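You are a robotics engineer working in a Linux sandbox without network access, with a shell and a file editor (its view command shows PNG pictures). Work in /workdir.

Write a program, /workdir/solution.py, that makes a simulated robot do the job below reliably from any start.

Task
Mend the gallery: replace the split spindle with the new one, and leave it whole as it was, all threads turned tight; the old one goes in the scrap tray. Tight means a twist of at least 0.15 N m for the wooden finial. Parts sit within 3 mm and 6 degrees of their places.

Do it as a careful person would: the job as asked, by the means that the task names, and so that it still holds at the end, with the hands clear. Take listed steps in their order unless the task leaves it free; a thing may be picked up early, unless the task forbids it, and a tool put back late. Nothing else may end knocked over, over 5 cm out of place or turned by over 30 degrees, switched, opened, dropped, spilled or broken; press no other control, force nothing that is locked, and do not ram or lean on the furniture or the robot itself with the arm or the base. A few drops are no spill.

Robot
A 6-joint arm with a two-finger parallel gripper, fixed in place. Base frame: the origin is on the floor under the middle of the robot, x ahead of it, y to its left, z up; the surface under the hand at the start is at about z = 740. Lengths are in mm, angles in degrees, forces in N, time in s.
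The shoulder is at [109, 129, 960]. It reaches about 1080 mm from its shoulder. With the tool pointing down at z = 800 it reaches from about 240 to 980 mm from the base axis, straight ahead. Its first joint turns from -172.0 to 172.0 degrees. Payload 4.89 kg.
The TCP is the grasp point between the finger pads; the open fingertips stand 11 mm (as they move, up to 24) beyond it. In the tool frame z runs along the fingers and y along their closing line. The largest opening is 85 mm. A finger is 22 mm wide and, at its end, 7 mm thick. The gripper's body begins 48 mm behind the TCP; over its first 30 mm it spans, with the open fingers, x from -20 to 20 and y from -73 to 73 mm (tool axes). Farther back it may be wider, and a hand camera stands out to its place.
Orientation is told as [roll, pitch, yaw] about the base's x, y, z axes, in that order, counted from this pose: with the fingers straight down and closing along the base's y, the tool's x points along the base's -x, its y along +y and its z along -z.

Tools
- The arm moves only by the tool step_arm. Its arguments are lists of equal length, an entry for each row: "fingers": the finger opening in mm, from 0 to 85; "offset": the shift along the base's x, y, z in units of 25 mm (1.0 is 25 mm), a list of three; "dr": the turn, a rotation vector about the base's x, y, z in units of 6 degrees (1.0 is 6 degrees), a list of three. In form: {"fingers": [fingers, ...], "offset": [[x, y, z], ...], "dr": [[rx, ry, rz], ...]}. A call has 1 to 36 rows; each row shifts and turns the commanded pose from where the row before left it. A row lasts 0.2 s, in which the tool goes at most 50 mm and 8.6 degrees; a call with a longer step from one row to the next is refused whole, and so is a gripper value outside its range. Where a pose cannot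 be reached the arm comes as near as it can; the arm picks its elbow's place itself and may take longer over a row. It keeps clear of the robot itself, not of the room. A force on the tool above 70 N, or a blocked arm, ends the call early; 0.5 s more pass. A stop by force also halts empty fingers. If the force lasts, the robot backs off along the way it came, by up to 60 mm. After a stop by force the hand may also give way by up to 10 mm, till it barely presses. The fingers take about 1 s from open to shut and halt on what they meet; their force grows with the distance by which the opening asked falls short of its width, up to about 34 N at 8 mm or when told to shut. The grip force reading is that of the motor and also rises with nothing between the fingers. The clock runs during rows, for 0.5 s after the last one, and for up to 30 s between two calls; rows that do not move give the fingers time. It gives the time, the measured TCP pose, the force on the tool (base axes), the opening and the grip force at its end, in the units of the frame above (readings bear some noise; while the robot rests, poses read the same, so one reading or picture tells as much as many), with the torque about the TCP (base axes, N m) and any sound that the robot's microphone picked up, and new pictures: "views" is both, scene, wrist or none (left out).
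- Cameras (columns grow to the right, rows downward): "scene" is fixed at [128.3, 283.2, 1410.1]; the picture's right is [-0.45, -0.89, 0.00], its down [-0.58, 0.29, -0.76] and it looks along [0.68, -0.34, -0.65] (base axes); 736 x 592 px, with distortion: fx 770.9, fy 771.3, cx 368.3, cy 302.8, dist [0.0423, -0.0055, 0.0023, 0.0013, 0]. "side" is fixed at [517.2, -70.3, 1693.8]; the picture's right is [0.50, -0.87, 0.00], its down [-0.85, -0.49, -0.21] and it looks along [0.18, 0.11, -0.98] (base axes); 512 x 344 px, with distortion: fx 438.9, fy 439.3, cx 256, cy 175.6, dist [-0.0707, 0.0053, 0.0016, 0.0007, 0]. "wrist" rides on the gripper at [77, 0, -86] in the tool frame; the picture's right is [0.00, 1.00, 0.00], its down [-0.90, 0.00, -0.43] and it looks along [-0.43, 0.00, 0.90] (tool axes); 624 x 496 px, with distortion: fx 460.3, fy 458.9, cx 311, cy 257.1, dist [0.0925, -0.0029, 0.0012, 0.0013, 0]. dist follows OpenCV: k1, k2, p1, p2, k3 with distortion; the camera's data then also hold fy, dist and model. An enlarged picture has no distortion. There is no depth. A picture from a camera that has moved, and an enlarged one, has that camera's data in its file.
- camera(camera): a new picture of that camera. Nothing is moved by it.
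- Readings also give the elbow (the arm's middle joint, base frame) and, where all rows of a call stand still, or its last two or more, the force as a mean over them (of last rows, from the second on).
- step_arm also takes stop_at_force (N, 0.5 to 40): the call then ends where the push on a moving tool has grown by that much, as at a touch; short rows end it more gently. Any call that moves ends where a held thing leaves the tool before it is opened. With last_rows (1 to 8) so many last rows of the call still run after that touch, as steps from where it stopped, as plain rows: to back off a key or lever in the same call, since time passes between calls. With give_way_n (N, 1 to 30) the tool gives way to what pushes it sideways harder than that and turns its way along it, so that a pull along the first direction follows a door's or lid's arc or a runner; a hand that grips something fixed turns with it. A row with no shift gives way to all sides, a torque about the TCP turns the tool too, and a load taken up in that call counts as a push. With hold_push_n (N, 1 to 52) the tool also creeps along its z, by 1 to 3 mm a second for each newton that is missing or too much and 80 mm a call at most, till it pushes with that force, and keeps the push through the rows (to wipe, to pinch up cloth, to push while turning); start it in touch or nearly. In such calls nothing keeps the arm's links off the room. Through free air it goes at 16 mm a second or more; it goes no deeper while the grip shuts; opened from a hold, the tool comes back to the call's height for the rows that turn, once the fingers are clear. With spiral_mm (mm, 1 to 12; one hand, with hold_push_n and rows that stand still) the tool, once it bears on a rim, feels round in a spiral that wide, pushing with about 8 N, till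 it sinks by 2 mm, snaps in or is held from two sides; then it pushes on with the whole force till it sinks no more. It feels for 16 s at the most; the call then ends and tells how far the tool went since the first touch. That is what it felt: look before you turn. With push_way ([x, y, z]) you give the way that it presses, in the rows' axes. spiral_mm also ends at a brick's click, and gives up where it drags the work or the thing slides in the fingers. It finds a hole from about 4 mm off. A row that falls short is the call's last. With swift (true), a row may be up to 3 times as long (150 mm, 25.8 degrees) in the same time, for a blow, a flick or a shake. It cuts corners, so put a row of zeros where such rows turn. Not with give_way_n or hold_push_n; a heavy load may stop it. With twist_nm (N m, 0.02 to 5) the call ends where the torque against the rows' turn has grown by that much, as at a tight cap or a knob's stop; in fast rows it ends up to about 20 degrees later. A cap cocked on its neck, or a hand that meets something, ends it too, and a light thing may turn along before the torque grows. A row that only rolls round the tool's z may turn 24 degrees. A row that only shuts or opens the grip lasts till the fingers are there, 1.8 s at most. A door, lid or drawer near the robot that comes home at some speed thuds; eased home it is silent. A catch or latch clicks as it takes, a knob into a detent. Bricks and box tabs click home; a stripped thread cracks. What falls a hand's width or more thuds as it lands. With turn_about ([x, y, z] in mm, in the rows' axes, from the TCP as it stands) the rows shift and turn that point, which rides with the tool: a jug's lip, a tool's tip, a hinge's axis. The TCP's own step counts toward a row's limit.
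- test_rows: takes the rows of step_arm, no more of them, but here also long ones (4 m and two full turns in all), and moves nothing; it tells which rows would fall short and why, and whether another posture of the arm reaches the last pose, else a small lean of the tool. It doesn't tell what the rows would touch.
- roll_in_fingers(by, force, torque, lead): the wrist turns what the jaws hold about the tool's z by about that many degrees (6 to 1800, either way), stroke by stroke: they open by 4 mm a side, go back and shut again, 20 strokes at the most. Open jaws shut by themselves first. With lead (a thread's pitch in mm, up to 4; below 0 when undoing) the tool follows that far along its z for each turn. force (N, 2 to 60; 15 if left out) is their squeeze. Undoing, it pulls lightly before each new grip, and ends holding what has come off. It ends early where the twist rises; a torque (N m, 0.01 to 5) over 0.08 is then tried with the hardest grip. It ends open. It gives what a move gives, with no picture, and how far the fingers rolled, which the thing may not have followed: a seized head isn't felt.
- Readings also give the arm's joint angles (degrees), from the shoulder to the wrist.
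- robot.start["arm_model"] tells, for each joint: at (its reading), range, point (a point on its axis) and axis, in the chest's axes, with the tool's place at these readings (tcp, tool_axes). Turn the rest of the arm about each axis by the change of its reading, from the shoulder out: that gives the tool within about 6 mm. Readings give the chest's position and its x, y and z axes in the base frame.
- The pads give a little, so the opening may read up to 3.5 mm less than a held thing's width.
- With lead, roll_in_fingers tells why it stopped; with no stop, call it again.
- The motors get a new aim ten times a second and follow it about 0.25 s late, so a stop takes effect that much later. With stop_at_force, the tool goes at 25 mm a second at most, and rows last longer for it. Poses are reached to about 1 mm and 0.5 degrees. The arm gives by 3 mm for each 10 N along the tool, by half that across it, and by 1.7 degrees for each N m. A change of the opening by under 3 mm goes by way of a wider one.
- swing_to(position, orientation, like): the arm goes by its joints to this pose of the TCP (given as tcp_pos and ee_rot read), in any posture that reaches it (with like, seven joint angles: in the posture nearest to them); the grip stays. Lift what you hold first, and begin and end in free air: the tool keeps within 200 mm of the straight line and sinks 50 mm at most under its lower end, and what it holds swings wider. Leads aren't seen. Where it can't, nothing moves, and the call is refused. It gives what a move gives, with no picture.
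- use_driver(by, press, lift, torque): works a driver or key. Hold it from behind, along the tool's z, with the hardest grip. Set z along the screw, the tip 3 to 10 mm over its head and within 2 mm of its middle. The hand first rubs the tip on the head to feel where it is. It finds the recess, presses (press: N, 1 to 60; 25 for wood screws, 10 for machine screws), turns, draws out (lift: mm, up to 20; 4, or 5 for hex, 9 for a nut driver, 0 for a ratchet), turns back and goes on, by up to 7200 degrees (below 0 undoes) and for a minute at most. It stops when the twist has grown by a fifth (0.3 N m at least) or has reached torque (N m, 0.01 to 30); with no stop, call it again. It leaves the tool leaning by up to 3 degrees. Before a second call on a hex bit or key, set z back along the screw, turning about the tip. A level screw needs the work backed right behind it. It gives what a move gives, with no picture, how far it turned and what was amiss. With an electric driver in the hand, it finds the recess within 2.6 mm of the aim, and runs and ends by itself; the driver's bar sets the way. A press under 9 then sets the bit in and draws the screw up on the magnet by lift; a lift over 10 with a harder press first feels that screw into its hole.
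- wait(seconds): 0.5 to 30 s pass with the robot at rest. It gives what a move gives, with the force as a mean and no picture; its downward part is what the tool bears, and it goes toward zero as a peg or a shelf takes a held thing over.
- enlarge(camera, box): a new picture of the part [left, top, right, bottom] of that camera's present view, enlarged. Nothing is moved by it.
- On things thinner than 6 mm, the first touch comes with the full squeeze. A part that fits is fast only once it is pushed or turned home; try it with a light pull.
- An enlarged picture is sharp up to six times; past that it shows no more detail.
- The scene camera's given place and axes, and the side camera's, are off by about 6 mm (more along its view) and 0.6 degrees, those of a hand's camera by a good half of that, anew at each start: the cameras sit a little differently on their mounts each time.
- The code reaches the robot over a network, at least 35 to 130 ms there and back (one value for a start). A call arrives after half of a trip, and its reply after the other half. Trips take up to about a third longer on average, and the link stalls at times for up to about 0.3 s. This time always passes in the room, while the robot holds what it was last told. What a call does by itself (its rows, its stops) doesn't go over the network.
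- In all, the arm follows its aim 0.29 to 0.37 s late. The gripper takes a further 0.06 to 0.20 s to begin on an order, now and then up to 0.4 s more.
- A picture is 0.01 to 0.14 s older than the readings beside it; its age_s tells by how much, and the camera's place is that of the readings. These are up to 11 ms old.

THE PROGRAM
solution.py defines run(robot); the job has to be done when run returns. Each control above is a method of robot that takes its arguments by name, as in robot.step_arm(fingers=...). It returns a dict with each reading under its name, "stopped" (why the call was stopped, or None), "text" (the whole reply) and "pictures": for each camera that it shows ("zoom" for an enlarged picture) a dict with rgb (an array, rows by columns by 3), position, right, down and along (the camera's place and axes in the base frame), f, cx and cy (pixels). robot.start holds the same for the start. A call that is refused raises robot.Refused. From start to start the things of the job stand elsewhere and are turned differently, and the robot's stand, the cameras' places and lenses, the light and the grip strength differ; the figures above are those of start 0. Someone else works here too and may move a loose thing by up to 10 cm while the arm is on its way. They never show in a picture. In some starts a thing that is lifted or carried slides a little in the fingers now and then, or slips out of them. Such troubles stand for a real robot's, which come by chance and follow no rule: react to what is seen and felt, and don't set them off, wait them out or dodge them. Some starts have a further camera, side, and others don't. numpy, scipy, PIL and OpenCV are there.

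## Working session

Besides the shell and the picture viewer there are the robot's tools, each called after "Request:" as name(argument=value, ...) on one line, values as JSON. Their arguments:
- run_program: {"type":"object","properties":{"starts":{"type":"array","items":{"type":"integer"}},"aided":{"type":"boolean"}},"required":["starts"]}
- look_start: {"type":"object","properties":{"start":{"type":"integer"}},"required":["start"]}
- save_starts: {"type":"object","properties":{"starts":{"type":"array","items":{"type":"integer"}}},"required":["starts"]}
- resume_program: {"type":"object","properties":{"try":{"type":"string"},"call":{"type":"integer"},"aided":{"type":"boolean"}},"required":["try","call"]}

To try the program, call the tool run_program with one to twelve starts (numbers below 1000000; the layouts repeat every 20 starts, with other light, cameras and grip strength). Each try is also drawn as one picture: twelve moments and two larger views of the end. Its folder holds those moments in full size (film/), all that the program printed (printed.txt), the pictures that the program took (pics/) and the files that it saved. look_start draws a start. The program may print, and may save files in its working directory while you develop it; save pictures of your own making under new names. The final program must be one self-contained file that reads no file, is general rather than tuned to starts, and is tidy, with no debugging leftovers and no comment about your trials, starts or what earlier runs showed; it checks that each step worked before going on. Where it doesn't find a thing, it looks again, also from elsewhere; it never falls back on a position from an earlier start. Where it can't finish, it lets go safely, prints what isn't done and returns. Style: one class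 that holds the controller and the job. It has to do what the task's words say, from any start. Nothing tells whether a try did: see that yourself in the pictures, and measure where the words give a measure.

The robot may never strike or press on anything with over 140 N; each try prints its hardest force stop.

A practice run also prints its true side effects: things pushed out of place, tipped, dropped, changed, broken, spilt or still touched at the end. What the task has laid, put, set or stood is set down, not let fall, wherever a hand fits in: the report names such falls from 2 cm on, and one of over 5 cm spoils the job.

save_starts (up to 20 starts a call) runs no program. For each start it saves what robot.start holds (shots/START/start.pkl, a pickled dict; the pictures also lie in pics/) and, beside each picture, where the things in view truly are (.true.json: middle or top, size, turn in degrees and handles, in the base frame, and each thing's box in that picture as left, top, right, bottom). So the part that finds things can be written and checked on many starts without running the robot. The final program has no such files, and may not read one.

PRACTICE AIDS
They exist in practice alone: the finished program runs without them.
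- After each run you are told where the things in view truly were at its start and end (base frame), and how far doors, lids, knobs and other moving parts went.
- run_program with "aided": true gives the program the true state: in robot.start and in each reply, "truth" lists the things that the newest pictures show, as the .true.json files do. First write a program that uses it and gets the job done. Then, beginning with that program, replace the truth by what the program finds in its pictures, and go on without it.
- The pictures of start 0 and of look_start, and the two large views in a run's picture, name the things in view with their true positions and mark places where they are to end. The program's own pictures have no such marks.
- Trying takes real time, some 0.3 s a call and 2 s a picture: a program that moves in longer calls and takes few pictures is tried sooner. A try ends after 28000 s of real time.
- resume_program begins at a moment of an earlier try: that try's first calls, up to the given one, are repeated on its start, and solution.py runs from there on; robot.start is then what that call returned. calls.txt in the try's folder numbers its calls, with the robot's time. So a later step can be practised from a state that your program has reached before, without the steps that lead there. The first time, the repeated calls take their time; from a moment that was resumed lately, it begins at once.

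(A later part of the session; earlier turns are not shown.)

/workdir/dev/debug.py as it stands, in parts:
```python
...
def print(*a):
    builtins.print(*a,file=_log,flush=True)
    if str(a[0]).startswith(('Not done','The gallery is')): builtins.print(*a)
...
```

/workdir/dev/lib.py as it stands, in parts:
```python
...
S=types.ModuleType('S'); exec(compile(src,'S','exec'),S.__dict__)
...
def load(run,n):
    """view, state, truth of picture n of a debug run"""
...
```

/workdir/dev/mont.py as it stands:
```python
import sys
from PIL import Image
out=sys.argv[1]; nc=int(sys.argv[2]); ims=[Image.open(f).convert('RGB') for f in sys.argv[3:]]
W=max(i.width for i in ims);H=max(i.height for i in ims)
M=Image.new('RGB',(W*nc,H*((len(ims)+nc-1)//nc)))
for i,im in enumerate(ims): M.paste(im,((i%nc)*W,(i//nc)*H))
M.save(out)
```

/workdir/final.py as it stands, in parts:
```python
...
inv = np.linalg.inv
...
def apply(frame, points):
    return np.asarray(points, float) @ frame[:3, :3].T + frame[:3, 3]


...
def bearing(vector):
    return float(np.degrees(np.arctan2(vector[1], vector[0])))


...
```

```bash
cd /workdir && sed 's/ cpu=.*//' runs/017_start108/log.txt | grep -A14 "pick\['left finial" | cut -c1-200 | head -24; grep "STOP" runs/017_start108/log.txt | cut -c1-170| tail -4; echo; sed 's/ cpu=.*//' runs/017_start103/log.txt | sed -n "/pick\['new spindle/,/put_home\['hand rail'\] t=6/p" | cut -c1-170 | grep -v "locate\|STOP"; grep -h "held truth" runs/017_start*/log.txt | sed 's/\[/[ /; s/\]/ ]/' | awk '{z=$(NF-3); if (z<-3.2||z>3) print}'
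```

```text
 pick['left finial'] t=480.4 call=273 hand=[-100.2 -142.    55. ] y134.9 t0.0 o=23.7 F=[-0.2 -0.3  0. ] r= pose=[-100.8 -141.4   26.2] y134.9 t0.0 held
      held truth wooden finial [-0.3 -0.5 -1.5] 0 0
      fit share=0.67 moved=[-0.2 -0.  -0.8] turn=[-0.2  0.   0. ]
 check_grip[] t=480.4 call=274 hand=[-100.2 -142.    55. ] y134.9 t0.0 o=23.7 F=[-0.2 -0.3  0. ] r= pose=[-100.8 -141.4   26.2] y134.9 t0.0 held
      STOP step_arm stopped in row 11: the held thing left the tool; the commanded pose is now the measured one
      SOUND ['heard: thud']
 !start_thread['left finial'] t=484.9 call=276 hand=[-108.5  -25.7  174.1] y-152.9 t0.2 o=0.0 F=[-0.5  0.2 -0.2] RuntimeError('the left finial slipped from the fingers')
!screw_on['left finial'] t=484.9 call=276 hand=[-108.5  -25.7  174.1] y-152.9 t0.2 o=0.0 F=[-0.5  0.2 -0.2] RuntimeError('the left finial slipped from the fingers')
screw on the left finial: the left finial slipped from the fingers
      fit share=0.00 moved=[0. 0. 0.] turn=[0. 0. 0.]
      fit share=0.99 moved=[ 0.  -0.3  0.9] turn=[ 0.9 -2.2 -0.1]
      fit share=0.99 moved=[-0.3  0.1  1. ] turn=[ 1.2 -2.3  0.1]
  measure['left finial', '', ''] t=496.7 call=285 hand=[-108.4  -68.4  198.9] y90.0 t0.2 o=85.3 F=[-0.6 -0.6  0.1] r=True pose=[-96.1 -65.7  11.7] y66.8 t89.3 loose
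 locate['left finial'] t=496.7 call=285 hand=[-108.4  -68.4  198.9] y90.0 t0.2 o=85.3 F=[-0.6 -0.6  0.1] r= pose=[-96.1 -65.7  11.7] y66.8 t89.3 loose
 !pick['left finial'] t=496.7 call=285 hand=[-108.4  -68.4  198.9] y90.0 t0.2 o=85.3 F=[-0.6 -0.6  0.1] RuntimeError('there is no room to take the left finial')
!screw_on['left finial'] t=496.7 call=285 hand=[-108.4  -68.4  198.9] y90.0 t0.2 o=85.3 F=[-0.6 -0.6  0.1] RuntimeError('there is no room to take the left finial')
screw on the left finial: there is no room to take the left finial
      fit share=0.99 moved=[-0.1  0.  -0. ] turn=[ 0.5 -1.1 -0.1]
      fit share=1.00 moved=[-0.  -0.4  0.8] turn=[-0.2 -1.4 -0.5]
      fit share=1.00 moved=[-0.3 -0.3  0.9] turn=[-0.3 -1.3 -0.4]
  measure['left finial', '', ''] t=506.0 call=294 hand=[ -74.8 -137.8  199.7] y90.0 t0.3 o=85.3 F=[-0.1 -0.7  0.8] r=True pose=[-96.3 -65.7  11.5] y30.4 t88.9 loose
 locate['left finial'] t=506.0 call=294 hand=[ -74.8 -137.8  199.7] y90.0 t0.3 o=85.3 F=[-0.1 -0.7  0.8] r= pose=[-96.3 -65.7  11.5] y30.4 t88.9 loose
 !pick['left finial'] t=506.0 call=294 hand=[ -74.8 -137.8  199.7] y90.0 t0.3 o=85.3 F=[-0.1 -0.7  0.8] RuntimeError('there is no room to take the left finial')
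!screw_on['left finial'] t=506.0 call=294 hand=[ -74.8 -137.8  199.7] y90.0 t0.3 o=85.3 F=[-0.1 -0.7  0.8] RuntimeError('there is no room to take the left finial')
      STOP step_arm stopped in row 11: the held thing left the tool; the commanded pose is now the measured one
      STOP step_arm stopped in row 3: the force on the tool passed its limit at 70 N (the readings are from after the stop); the commanded pose is now the measured one

 pick['new spindle'] t=378.8 call=212 hand=[-160.1 -118.6  112.1] y89.9 t0.0 o=12.3 F=[-0.8  0.4  0.7] r= pose=[-160.1 -119.6   25.2] y89.9 t0.0 held
      held truth spindle [-0.7 -0.2  0.2] 0 0
      fit share=0.93 moved=[0.2 0.1 0.1] turn=[ 0.1 -0.1 -0. ]
 check_grip[] t=378.8 call=213 hand=[-160.1 -118.6  112.1] y89.9 t0.0 o=12.3 F=[-0.8  0.4  0.7] r= pose=[-160.1 -119.6   25.2] y89.9 t0.0 held
      held truth spindle [-0.7 -0.2  0.7] 0 0
      fit share=1.00 moved=[0.1 0.  0.2] turn=[ 0. -0.  0.]
 check_grip[] t=384.3 call=217 hand=[-36.4   2.4 141.6] y90.0 t0.1 o=12.3 F=[-0.2  0.  -1.1] r= pose=[-36.3   1.3  54.7] y90.0 t0.1 held
 touch[33.0, 5] t=389.0 call=219 hand=[-35.9   2.1 102.7] y90.0 t0.1 o=12.3 F=[-0.2 -0.2  0.8] r=True 
 press[8, 3] t=406.4 call=220 hand=[-37.5   2.4 100.6] y89.1 t0.8 o=12.2 F=[-0.4 -0.2  7.9] r= 
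 let_go[] t=409.8 call=222 hand=[-39.8   4.2 142.1] y90.1 t0.2 o=26.0 F=[0.8 0.2 0.3] r= 
      fit share=0.98 moved=[-0.6 -0.4 -0.4] turn=[-0. -0.  0.]
 check_home['new spindle'] t=415.3 call=227 hand=[  3.4 -99.7 150.8] y90.7 t45.1 o=85.4 F=[-0.4  1.3 -0.1] r= pose=[-36.   0.  17.] y0.0 t0.0 placed
put_home['new spindle'] t=415.3 call=227 hand=[  3.4 -99.7 150.8] y90.7 t45.1 o=85.4 F=[-0.4  1.3 -0.1] r= 
      fit share=1.00 moved=[ 0.  -0.2 -0. ] turn=[-0.3  0.6 -0.1]
      fit share=1.00 moved=[-0.1 -0.4  0.6] turn=[-0.4  0.5  0. ]
      fit share=1.00 moved=[-0.3 -0.1  0.6] turn=[-0.4  0.5  0. ]
      fit share=1.00 moved=[ 0.   0.1 -0. ] turn=[ 0.  0. -0.]
  measure['hand rail', '', ''] t=422.3 call=234 hand=[  19.6 -180.5  199.5] y90.3 t0.1 o=85.4 F=[-0.6  0.4  0.2] r=True pose=[  20.3 -110.    -0. ] y0.0 t0.0 loose
 pick['hand rail'] t=436.5 call=242 hand=[  19.8 -110.    48.9] y0.1 t0.1 o=26.0 F=[ 0.5 -0.7 -0.2] r= pose=[  20.3 -110.    24.7] y0.1 t0.1 held
      fit share=0.66 moved=[0.1 0.1 2.9] turn=[-1.9 -1.9 -0. ]
 check_grip[] t=436.5 call=243 hand=[  19.8 -110.    48.9] y0.1 t0.1 o=26.0 F=[ 0.5 -0.7 -0.2] r= pose=[  20.6 -109.8   27.6] y0.1 t2.8 held
      fit share=0.67 moved=[-0.  -0.1  0.6] turn=[-0.2 -0.2 -0. ]
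 check_grip[] t=440.4 call=246 hand=[ -0.3   0.5 169.2] y0.1 t2.8 o=26.0 F=[ 0.  -0.1 -0.4] r= pose=[ -0.6   0.8 147.9] y0.1 t0.1 held
 touch[42.0, 5] t=444.8 call=248 hand=[  0.1   0.3 136.3] y0.0 t2.3 o=26.0 F=[1.  0.7 0.7] r=True 
 press[8, 3] t=462.1 call=249 hand=[  3.5   0.7 136.5] y0.0 t2.3 o=26.0 F=[-0.2  0.2  7.3] r= 
 press[8, 3] t=479.1 call=250 hand=[  6.1  -0.2 136.3] y0.5 t2.5 o=26.0 F=[-0.3  0.3  7.4] r= 
 touch[42.0, 5] t=484.8 call=253 hand=[ -0.2  -0.  136.2] y-0.1 t2.7 o=26.0 F=[-0.4 -0.3  0.9] r=True 
 press[8, 5] t=502.2 call=254 hand=[ -4.    2.7 135.9] y-0.1 t2.7 o=26.0 F=[-0.1  0.2  7.2] r= 
 press[8, 5] t=519.1 call=255 hand=[ -8.9   4.8 135.9] y-0.2 t2.7 o=26.0 F=[-0.1  0.1  7.3] r= 
 touch[42.0, 5] t=525.2 call=258 hand=[  0.9   0.5 136.2] y-0.1 t2.5 o=26.0 F=[0.6 0.1 0.9] r=True 
 press[8, 7] t=542.5 call=259 hand=[ -5.    1.5 136. ] y-0.2 t2.7 o=26.0 F=[-0.2  0.2  7.2] r= 
 press[8, 7] t=559.5 call=260 hand=[-10.3   2.3 135.6] y-0.2 t2.7 o=26.0 F=[-0.   0.1  7.3] r= 
      fit share=0.83 moved=[-0.2 -0.2 -1. ] turn=[-3.6 -3.6 -0. ]
  check_grip[] t=565.7 call=265 hand=[ 20.3 -99.8  70.7] y-0.1 t2.8 o=26.0 F=[-0.2  0.2 -0.9] r= pose=[ 20.6 -99.8  48.3] y-0.1 t4.9 held
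  touch[53, 3] t=570.9 call=267 hand=[ 21.6 -99.8  24.5] y-0.1 t7.9 o=26.0 F=[-0.5  0.4 -0.3] r=True 
  let_go[] t=573.6 call=269 hand=[  21.7 -100.5   69.3] y-0.2 t7.6 o=39.1 F=[-0.6 -0.6 -1. ] r= 
 park['hand rail'] t=573.6 call=269 hand=[  21.7 -100.5   69.3] y-0.2 t7.6 o=39.1 F=[-0.6 -0.6 -1. ] r= 
!put_home['hand rail'] t=573.6 call=269 hand=[  21.7 -100.5   69.3] y-0.2 t7.6 o=39.1 F=[-0.6 -0.6 -1. ] RuntimeError("the hand rail doesn't go in")
put the hand rail back: the hand rail doesn't go in
      fit share=0.72 moved=[ 6.6 -6.6 -1.6] turn=[-0.8  0.9  0.1]
      fit share=1.00 moved=[-0.2 -0.2  0.9] turn=[-0.6  0.8  0. ]
      fit share=1.00 moved=[-0.3 -0.3  0.9] turn=[-0.6  0.8  0.1]
      fit share=1.00 moved=[ 0.   0.2 -0.1] turn=[ 0.   0.  -0.1]
  measure['hand rail', '', ''] t=584.9 call=278 hand=[  19.2 -169.2  199.3] y90.1 t0.1 o=85.4 F=[ 0.   0.2 -0.7] r=True pose=[ 82.2 -99.8   0.1] y-0.1 t0.0 loose
 pick['hand rail'] t=598.2 call=286 hand=[ 51.5 -99.6  48.9] y-0.2 t0.0 o=25.9 F=[-0.3  0.  -0.5] r= pose=[ 82.3 -99.7  24.4] y-0.2 t0.0 held
      held truth gallery hand rail [ 0.4  0.  -1.1] 0 0
      fit share=0.90 moved=[-0.2 -0.2 -1.1] turn=[ 1.1  1.1 -0. ]
 check_grip[] t=598.2 call=287 hand=[ 51.5 -99.6  48.9] y-0.2 t0.0 o=25.9 F=[-0.3  0.  -0.5] r= pose=[ 82.1 -99.9  23.4] y-0.2 t1.6 held
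      held truth gallery hand rail [0.8 0.7 0. ] 2 0
      fit share=0.88 moved=[-0. -0. -0.] turn=[-0.1 -0.1 -0. ]
 check_grip[] t=602.1 call=290 hand=[-31.5   0.2 173. ] y0.1 t1.6 o=25.9 F=[ 0.2 -0.4 -0.8] r= pose=[ -0.2   0.1 148.3] y0.1 t0.2 held
 touch[42.0, 5] t=607.5 call=292 hand=[-30.8  -0.3 125.7] y0.0 t1.2 o=25.9 F=[-0.5  0.1  0.8] r=True 
 press[8, 3] t=624.8 call=293 hand=[-30.    0.2 124.8] y0.3 t1.6 o=25.9 F=[0.1 0.1 6.3] r= 
 let_go[] t=628.0 call=295 hand=[-31.6   0.2 169.7] y-0.2 t1.9 o=39.6 F=[ 1.  -0.9 -0.9] r= 
      fit share=0.86 moved=[ 0.2 -0.5 -0.1] turn=[0. 0. 0.]
 check_home['hand rail'] t=635.1 call=300 hand=[  69.7 -101.   150.4] y89.6 t45.0 o=85.4 F=[-0.5  1.1 -0.1] r= pose=[  0.   0. 101.] y0.0 t0.0 placed
put_home['hand rail'] t=635.1 call=300 hand=[  69.7 -101.   150.4] y89.6 t45.0 o=85.4 F=[-0.5  1.1 -0.1] r= 
      held truth wooden finial [ -0.2  0.1 -3.3 ] 0 0
      held truth wooden finial [  0.5  0.4 -3.4 ] 0 0
      held truth wooden finial [ -1.6 -0.  -3.3 ] 0 0
      held truth gallery hand rail [  0.3 -0.1 -3.7 ] 0 0
      held truth gallery hand rail [  0.1  0.  -3.8 ] 0 0
      held truth gallery hand rail [  1.   0.7 -3.3 ] 1 0
```

```bash
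cd /workdir && cat > dev/track.py <<'EOF'
from lib import *
run,name=sys.argv[1],sys.argv[2]; lo,hi=int(sys.argv[3]),int(sys.argv[4])
for n in sorted(int(f[-7:-4]) for f in glob.glob(f'/workdir/runs/{run}/v*.pkl')):
    if not lo<=n<=hi: continue
    p,cam,st,tr=pickle.load(open(f'/workdir/runs/{run}/v{n:03d}.pkl','rb')); G=S.inv(st['gallery'])
    print(n,st['reading']['time'],'hand',S.apply(G,st['reading']['tcp_pos']).round(),[(S.apply(G,t['centre']).round(),round(t['yaw']+S.bearing(G[:,0])),t['tilt']) for t in tr or [] if name in t['name'] and 'centre' in t])
EOF
python dev/track.py 017_start103 rail 225 250; grep -n -B3 -A6 "70 N" runs/017_start108/log.txt | cut -c1-220; tail -32 runs/017_start108/calls.txt | cut -c1-200 | head -14
```

```text
225 413.8 hand [ -77. -100.  150.] [(array([  20., -110.,    6.]), 0, 0)]
227 415.3 hand [   3. -100.  151.] [(array([  20., -110.,    6.]), 0, 0)]
230 419.0 hand [ -25. -110.  199.] [(array([  20., -110.,    6.]), 0, 0)]
232 420.8 hand [  65. -110.  199.] [(array([  20., -110.,    6.]), 0, 0)]
234 422.3 hand [  20. -180.  199.] [(array([  20., -110.,    6.]), 0, 0)]
238 429.2 hand [  20. -110.   70.] [(array([  84., -115.,    6.]), 0, 0)]
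243 436.5 hand [  20. -110.   49.] [(array([  83., -110.,   31.]), 0, 0)]
246 440.4 hand [ -0.   1. 169.] [(array([ 62.,   0., 148.]), 0, 3)]
151-      fit share=1.00 moved=[-0.3 -0.5  1.2] turn=[-0.  -1.5 -0.2]
152-  measure['left finial', '', ''] t=511.7 call=301 hand=[ -76.  -138.   197.8] y90.0 t0.3 o=85.3 F=[ 0.4  0.1 -0.9] r=True pose=[-96.  -65.9  11.9] y44.5 t89.1 loose cpu=0.6
153- locate['left finial'] t=511.7 call=301 hand=[ -76.  -138.   197.8] y90.0 t0.3 o=85.3 F=[ 0.4  0.1 -0.9] r= pose=[-96.  -65.9  11.9] y44.5 t89.1 loose cpu=0.6
154:      STOP step_arm stopped in row 3: the force on the tool passed its limit at 70 N (the readings are from after the stop); the commanded pose is now the measured one
155: !pick['left finial'] t=517.2 call=303 hand=[-63.2 -69.9 103.3] y-4.9 t54.6 o=85.3 F=[-0.5  0.3  2. ] RuntimeError('a move fell short: stopped in row 3: the force on the tool passed its limit at 70 N (the readings ar
156:!screw_on['left finial'] t=517.2 call=303 hand=[-63.2 -69.9 103.3] y-4.9 t54.6 o=85.3 F=[-0.5  0.3  2. ] RuntimeError('a move fell short: stopped in row 3: the force on the tool passed its limit at 70 N (the readings
157:screw on the left finial: a move fell short: stopped in row 3: the force on the tool passed its limit at 70 N (the readings are from after the stop); the commanded pose is now the measured one
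158-      fit share=0.99 moved=[ 0.2  0.4 -1. ] turn=[ 0.9 -0.9  0.1]
159-      fit share=1.00 moved=[ 0.  -0.1  0.2] turn=[ 0.2 -1.6 -0.3]
160-      fit share=0.98 moved=[ 0.1 -0.1  0.2] turn=[ 0.2 -1.4 -0.2]
161-  measure['left finial', '', ''] t=528.5 call=312 hand=[ -73.2 -139.4  197.7] y90.2 t0.4 o=85.3 F=[-0.4  0.5 -0.7] r=True pose=[-96.1 -65.5  11. ] y53.4 t89.2 loose cpu=0.7
162- locate['left finial'] t=528.5 call=312 hand=[ -73.2 -139.4  197.7] y90.2 t0.4 o=85.3 F=[-0.4  0.5 -0.7] r= pose=[-96.1 -65.5  11. ] y53.4 t89.2 loose cpu=0.7
163- !pick['left finial'] t=528.5 call=312 hand=[ -73.2 -139.4  197.7] y90.2 t0.4 o=85.3 F=[-0.4  0.5 -0.7] RuntimeError('there is no room to take the left finial')
286 498.3 s step_arm
287 500.9 s step_arm
288 501.8 s step_arm
289 502.9 s step_arm
290 503.0 s camera
291 504.6 s step_arm
292 504.6 s camera
293 506.0 s step_arm
294 506.0 s camera
295 507.4 s step_arm
296 508.8 s step_arm
297 508.9 s camera
298 510.2 s step_arm
299 510.3 s camera
```

```bash
cd /workdir && ls runs/017_start103/v28*.png runs/017_start108/v28*.png | tr '\n' ' '; python dev/mont.py m.png 3 runs/017_start103/v282.png runs/017_start103/v287.png runs/017_start103/v290.png runs/017_start103/v238.png runs/017_start103/v246.png runs/017_start108/v285.png; python -c "
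from PIL import Image
i=Image.open('/workdir/m.png'); i.resize((i.width*3//4,i.height*3//4)).save('/workdir/m.png')"
```

```text
runs/017_start103/v282.png runs/017_start103/v287.png runs/017_start108/v281.png runs/017_start108/v283.png runs/017_start108/v285.png 
```

View /workdir/m.png

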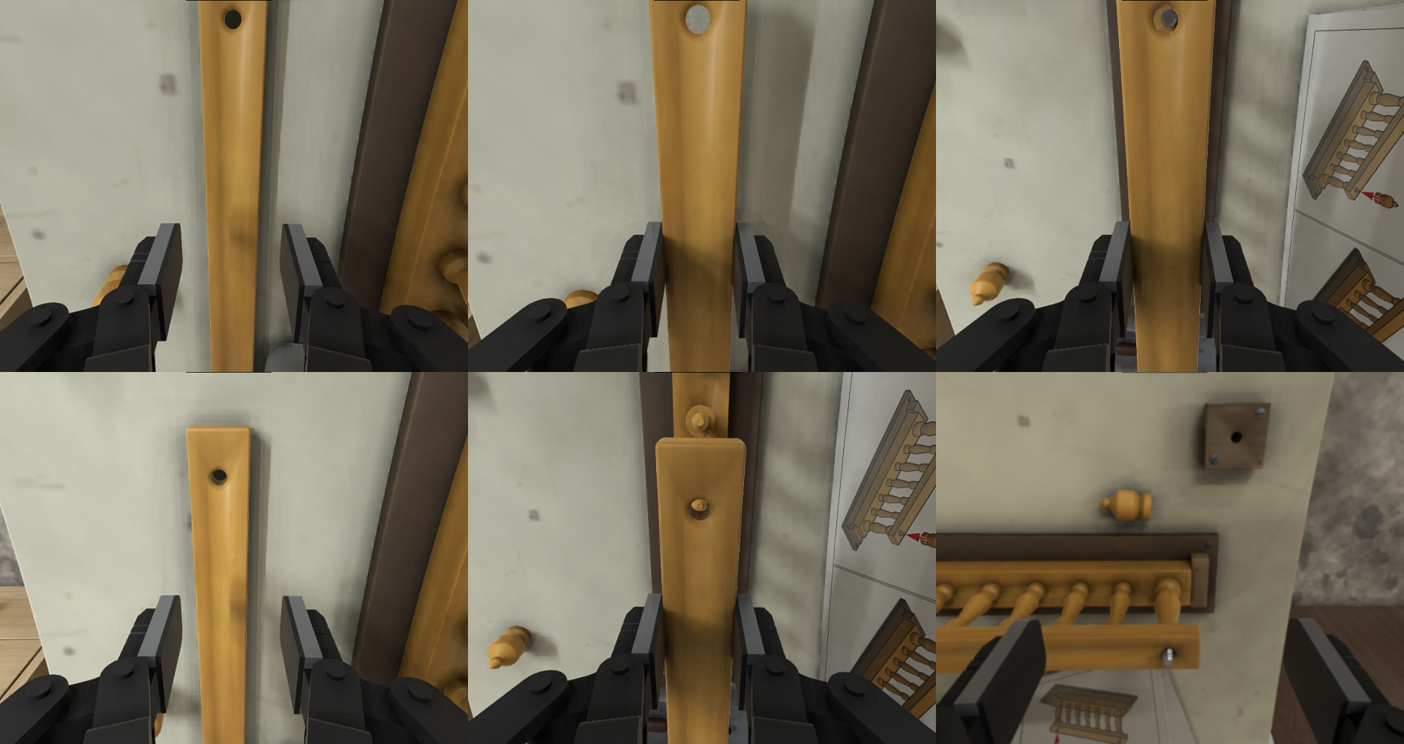

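```bash
cd /workdir && ls && wc -l src/*.py && cat build.sh && cat src/a_geometry.py src/b_model.py
```

```text
__pycache__
build.sh
dev
final.py
m.png
m_scene_0.png
m_scene_12.png
m_scene_18.png
m_scene_6.png
m_wrist_0.png
m_wrist_12.png
m_wrist_18.png
m_wrist_6.png
ov.py
pics
runs
shots
solution.py
src
start0
   93 src/a_geometry.py
  166 src/b_model.py
  317 src/c_vision.py
  210 src/d_motion.py
  499 src/e_job.py
 1285 total
#!/bin/sh
cd /workdir
cat src/[a-z]_*.py > final.py
if [ "$1" = debug ]; then cat final.py dev/debug.py $2 > solution.py; else cp final.py solution.py; fi
python -m py_compile solution.py && python -m pyflakes final.py 2>/dev/null; wc -l final.py
"""Mend the desk gallery: swap its split spindle for the spare one.

Lengths are in mm, angles in degrees. A pose is a 4 x 4 matrix in the base
frame. The gallery's frame has x along its rails, y away from the robot and
its origin on the table. A shape is a list of convex point sets.
"""
from itertools import chain
from operator import itemgetter
from types import SimpleNamespace

import cv2
import numpy as np
from scipy.optimize import least_squares
from scipy.spatial.transform import Rotation

inv = np.linalg.inv
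norm = np.linalg.norm
first, second = itemgetter(0), itemgetter(1)
UP = np.array([0.0, 0.0, 1.0])
STILL = np.zeros(3)


# ---------------------------------------------------------------- geometry

def pose(at=STILL, yaw=0.0, pitch=0.0, roll=0.0):
    result = np.eye(4)
    result[:3, :3] = Rotation.from_euler("xyz", [roll, pitch, yaw], degrees=True).as_matrix()
    result[:3, 3] = at
    return result


def nudge(six):
    """The pose of a shift and a rotation vector."""
    result = np.eye(4)
    result[:3, :3] = Rotation.from_rotvec(six[3:], degrees=True).as_matrix()
    result[:3, 3] = six[:3]
    return result


def turn_between(start, end):
    """The rotation vector, in base axes, from one pose to another."""
    return Rotation.from_matrix(end[:3, :3] @ start[:3, :3].T).as_rotvec(degrees=True)


def apply(frame, points):
    return np.asarray(points, float) @ frame[:3, :3].T + frame[:3, 3]


def shifted(frame, by):
    return pose(by) @ frame


def bearing(vector):
    return float(np.degrees(np.arctan2(vector[1], vector[0])))


def wrap(angle, period=360.0):
    return (angle + period / 2) % period - period / 2


def lattice(xs, ys, zs):
    return np.stack(np.meshgrid(xs, ys, zs, indexing="ij"), -1).reshape(-1, 3).astype(float)


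def block(xs, ys, zs):
    return [lattice(xs, ys, zs)]


def lathe(profile):
    """A turned shape from (height, radius) pairs."""
    angles = np.linspace(0, 2 * np.pi, 24, endpoint=False)
    rings = [np.column_stack([r * np.cos(angles), r * np.sin(angles), np.full(24, h)])
             for h, r in profile]
    return [np.vstack(pair) for pair in zip(rings, rings[1:])]


def placed(shape, frame):
    return [apply(frame, piece) for piece in shape]


def middle(shape):
    points = np.vstack(shape)
    return (points.min(0) + points.max(0)) / 2


def tilt_of(frame):
    return float(np.degrees(np.arccos(np.clip(frame[2, 2], -1, 1))))


def corners_of(shape):
    points = np.vstack(shape)
    return lattice(*zip(points.min(0), points.max(0)))


# --------------------------------------------------------------- the parts

TABLE_Z = 740.0
POSTS = (-110.0, 110.0)
SLOTS = (-72.0, -36.0, 0.0, 36.0, 72.0)
SLOT_Z, RAIL_Z, FINIAL_Z, STUD_TOP = 17.0, 101.0, 115.0, 123.0
TENON = 13.0
THREAD_PITCH, THREAD_TURNS = 1.0, 6.2
TIGHT = 0.25
PLAY = 13.0
TRAY_SIZE = (45.0, 70.0, 26.0)
TRAY_FLOOR = 4.0

SPINDLE_PROFILE = [(0, 2), (2, 3.5), (13, 3.5), (13, 6.6), (18, 6.6), (22.5, 4.4), (34.1, 7.3),
                   (61.2, 3.5), (64.1, 6.2), (84, 6.2), (84, 3.4), (88, 3.4), (92, 1.5)]
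FINIAL_PROFILE = [(0, 10.8), (4.9, 10.6), (8.8, 7), (14.1, 11.7), (25.3, 11.7), (32.6, 3.9),
                  (36.7, 4.5), (41.3, 0.9)]
POST_PROFILE = [(30, 10.6), (38.7, 10.4), (42.7, 6.6), (56.6, 10.1), (84.7, 6.1), (92.1, 10.1), (101, 10.1)]
SPINDLE = lathe(SPINDLE_PROFILE)
FINIAL = lathe(FINIAL_PROFILE)
RAIL = block((-129.4, 129.4), (-12.6, 12.6), (0.5, 13.5))
FRAME = block((-129.6, 129.6), (-16.8, 16.8), (9.6, 30.3)) + [
    piece for x in POSTS for piece in placed(lathe(POST_PROFILE), pose((x, 0, 0)))]
GALLERY = (FRAME + placed(RAIL, pose((0, 0, RAIL_Z)))
           + [piece for x in POSTS for piece in placed(FINIAL, pose((x, 0, FINIAL_Z)))]
           + [piece for x in SLOTS for piece in placed(SPINDLE, pose((x, 0, SLOT_Z)))])


def new_part(name, shape, home, dark=False):
    """A part's record. Its state is "placed" (at home), "held", "loose" or "lost"."""
    width, radius, stands_at = {id(FINIAL): (23.5, 11.7, 0), id(RAIL): (26, 13, 0), id(SPINDLE): (13, 7, 8)}[id(shape)]
    points = np.vstack(shape)
    return SimpleNamespace(name=name, shape=shape, home=home, pose=home, state="placed", dark=dark,
                           width=width, radius=radius, stands_at=stands_at,
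                           filling=solid(*zip(points.min(0), points.max(0)), 13))


def fingertip(opening):
    """How far the fingertips stand beyond the TCP."""
    return 24.0 - 13.0 * (max(opening - 8.0, 0.0) / 77.0) ** 2


def finger_shape(opening):
    """What the fingers hide from the wrist camera, in the hand's frame (z up the fingers)."""
    tip, gap = -fingertip(opening), opening / 2
    return [piece for side in (-1, 1) for piece in
            block((-11, 11), (side * gap, side * (gap + 8)), (tip, tip + 40))
            + block((-15, 15), (side * (gap + 3), side * (gap + 24)), (tip + 10, 50))
            + block((-20, 20), (side * (gap + 3), side * 80), (tip + 42, 55))]


def side_grip(part, height, beyond, pitch):
    """The hand in a turned part's frame, leaning against its axis, the pads' ends beyond it."""
    corner = np.array([11.0 if pitch > -80 else 0.0, 0, -fingertip(part.width)])
    return pose((beyond, 0, height), pitch=pitch) @ pose(-corner)


def grips(part):
    """Ways to take a part as it rests, the best first: its pose, and the hand's in its frame."""
    if part.shape is RAIL:
        return [(part.pose, pose((along, 0, 24), turn)) for along in (0, 30, -30, 60, -60) for turn in (0, 180)]
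    height = 20.0 if part.shape is FINIAL else 74.0
    if tilt_of(part.pose) < 12:
        grip = side_grip(part, height, 11, -45) if part.dark else pose((0, 0, 29 if part.shape is FINIAL else 87))
        facing = bearing(part.home[:, 0]) + 90
        return [(pose(part.pose[:3, 3], facing + turn), grip) for turn in sorted(range(-165, 181, 15), key=abs)]
    frame = pose(part.pose[:3, 3], bearing(part.pose[:, 2]), tilt_of(part.pose))
    leaning = [side_grip(part, height, part.radius - 2, pitch) for pitch in (-35, -45)]
    square = [side_grip(part, height, part.radius - 2, -90) @ pose(yaw=turn) for turn in (0, 180)]
    return [(frame, grip) for grip in (square + leaning if part.dark else leaning + square)]


# ----------------------------------------------------------------- the arm

# The hand's frame is the pose that the readings give: z up the fingers, y along their closing line.
WRIST = 242.0
SIDE_STEP, WRIST_LINK, ARM_REACH = 134.0, 100.0, 805.0
ROLL_LIMIT, STROKE = 171.0, 334.0

# Poses of the hand in the gallery's frame from which the wrist camera is calibrated.
SURVEY = [pose((0, -120, 335), 90), pose((40, 0, 270), 0), pose((70, -100, 190), 90, -40),
          pose((-70, -100, 190), 90, -40), pose((-40, 0, 270), 180)]
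# Offsets of the hand for the views in which a loose part is measured.
TRIPOD = [(0, 45, 0), (0, -45, 0), (-70, 0, 0)]


def arm_axes(shoulder, point, up):
    """For a hand at a point: the axis of the shoulder's and elbow's joints, and the wrist link's."""
    out = point + WRIST * up - shoulder
    pan = np.arctan2(out[1], out[0]) - np.arcsin(min(SIDE_STEP / norm(out[:2]), 1.0))
    across = np.array([-np.sin(pan), np.cos(pan), 0.0])
    link = np.cross(across, up)
    return across, link / norm(link)


def roll_of(shoulder, hand):
    """The angle of the last joint at a pose of the hand."""
    link = arm_axes(shoulder, hand[:3, 3], hand[:3, 2])[1]
    return bearing(link @ hand[:3, :2])


def hand_at(shoulder, point, up, roll):
    """The hand's pose for a place, a direction of the fingers and an angle of the last joint."""
    up = up / norm(up)
    link = arm_axes(shoulder, point, up)[1]
    hand = pose(point)
    hand[:3, :3] = np.column_stack([link, np.cross(up, link), up])
    return hand @ pose(yaw=-roll)


def stretch(shoulder, hand):
    """The distance that the upper arm and the forearm have to span."""
    across, link = arm_axes(shoulder, hand[:3, 3], hand[:3, 2])
    out = apply(hand, (0, 0, WRIST)) - WRIST_LINK * link - shoulder
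    return norm(out - across * (out @ across))


def in_reach(shoulder, hand):
    across = arm_axes(shoulder, hand[:3, 3], hand[:3, 2])[0]
    return (abs(across @ hand[:3, 2]) < 0.9 and 200 < stretch(shoulder, hand) < ARM_REACH
            and abs(roll_of(shoulder, hand)) <= ROLL_LIMIT)


def drawn_in(shoulder, hand):
    """A pose of the hand, brought toward the shoulder if the arm can't stretch so far."""
    inward = (shoulder - hand[:3, 3]) * (1, 1, 0)
    return shifted(hand, 1.2 * max(stretch(shoulder, hand) - ARM_REACH - 5, 0) * inward / norm(inward))


def solid(xs, ys, zs, step):
    return lattice(*(np.linspace(low, high, int(np.ceil(abs(high - low) / step)) + 1)
                     for low, high in (xs, ys, zs)))


def hand_points(shoulder, hand, opening):
    """Points that fill the fingers, the gripper, its camera and the wrist."""
    tip, gap = -fingertip(opening), opening / 2
    wide = min(gap + 42, 73)
    points = [solid((-20, 20), (-wide, wide), (48, 78), 15),
              solid((-38, 38), (-45, 45), (78, 140), 20),
              solid((-42, 42), (-42, 42), (140, WRIST + 50), 28),
              solid((-102, -52), (-25, 25), (76, 125), 17)]
    for side in (-1, 1):
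        points += [solid((-10, 10), (side * gap, side * (gap + 7)), (tip + 1, tip + 12), 10),
                   solid((-12, 12), (side * gap, side * (gap + 15)), (tip + 13, tip + 38), 12),
                   solid((-17, 17), (side * gap, side * (gap + 28)), (tip + 42, 48), 14)]
    across, link = arm_axes(shoulder, hand[:3, 3], hand[:3, 2])
    axes = np.array([link, across, np.cross(link, across)])
    wrist = solid((-WRIST_LINK - 50, 0), (-170, 55), (-50, 50), 34) @ axes + apply(hand, (0, 0, WRIST))
    return np.vstack([apply(hand, np.vstack(points)), wrist])


def bounds(shape, frame):
    """An obstacle: the box around a shape."""
    points = np.vstack(shape)
    return SimpleNamespace(into=inv(frame), low=points.min(0), high=points.max(0))


def distance(points, boxes):
    gaps = [999.0]
    for box in boxes:
        local = apply(box.into, points)
        gaps.append(norm(local - np.clip(local, box.low, box.high), axis=1).min())
    return min(gaps)
```

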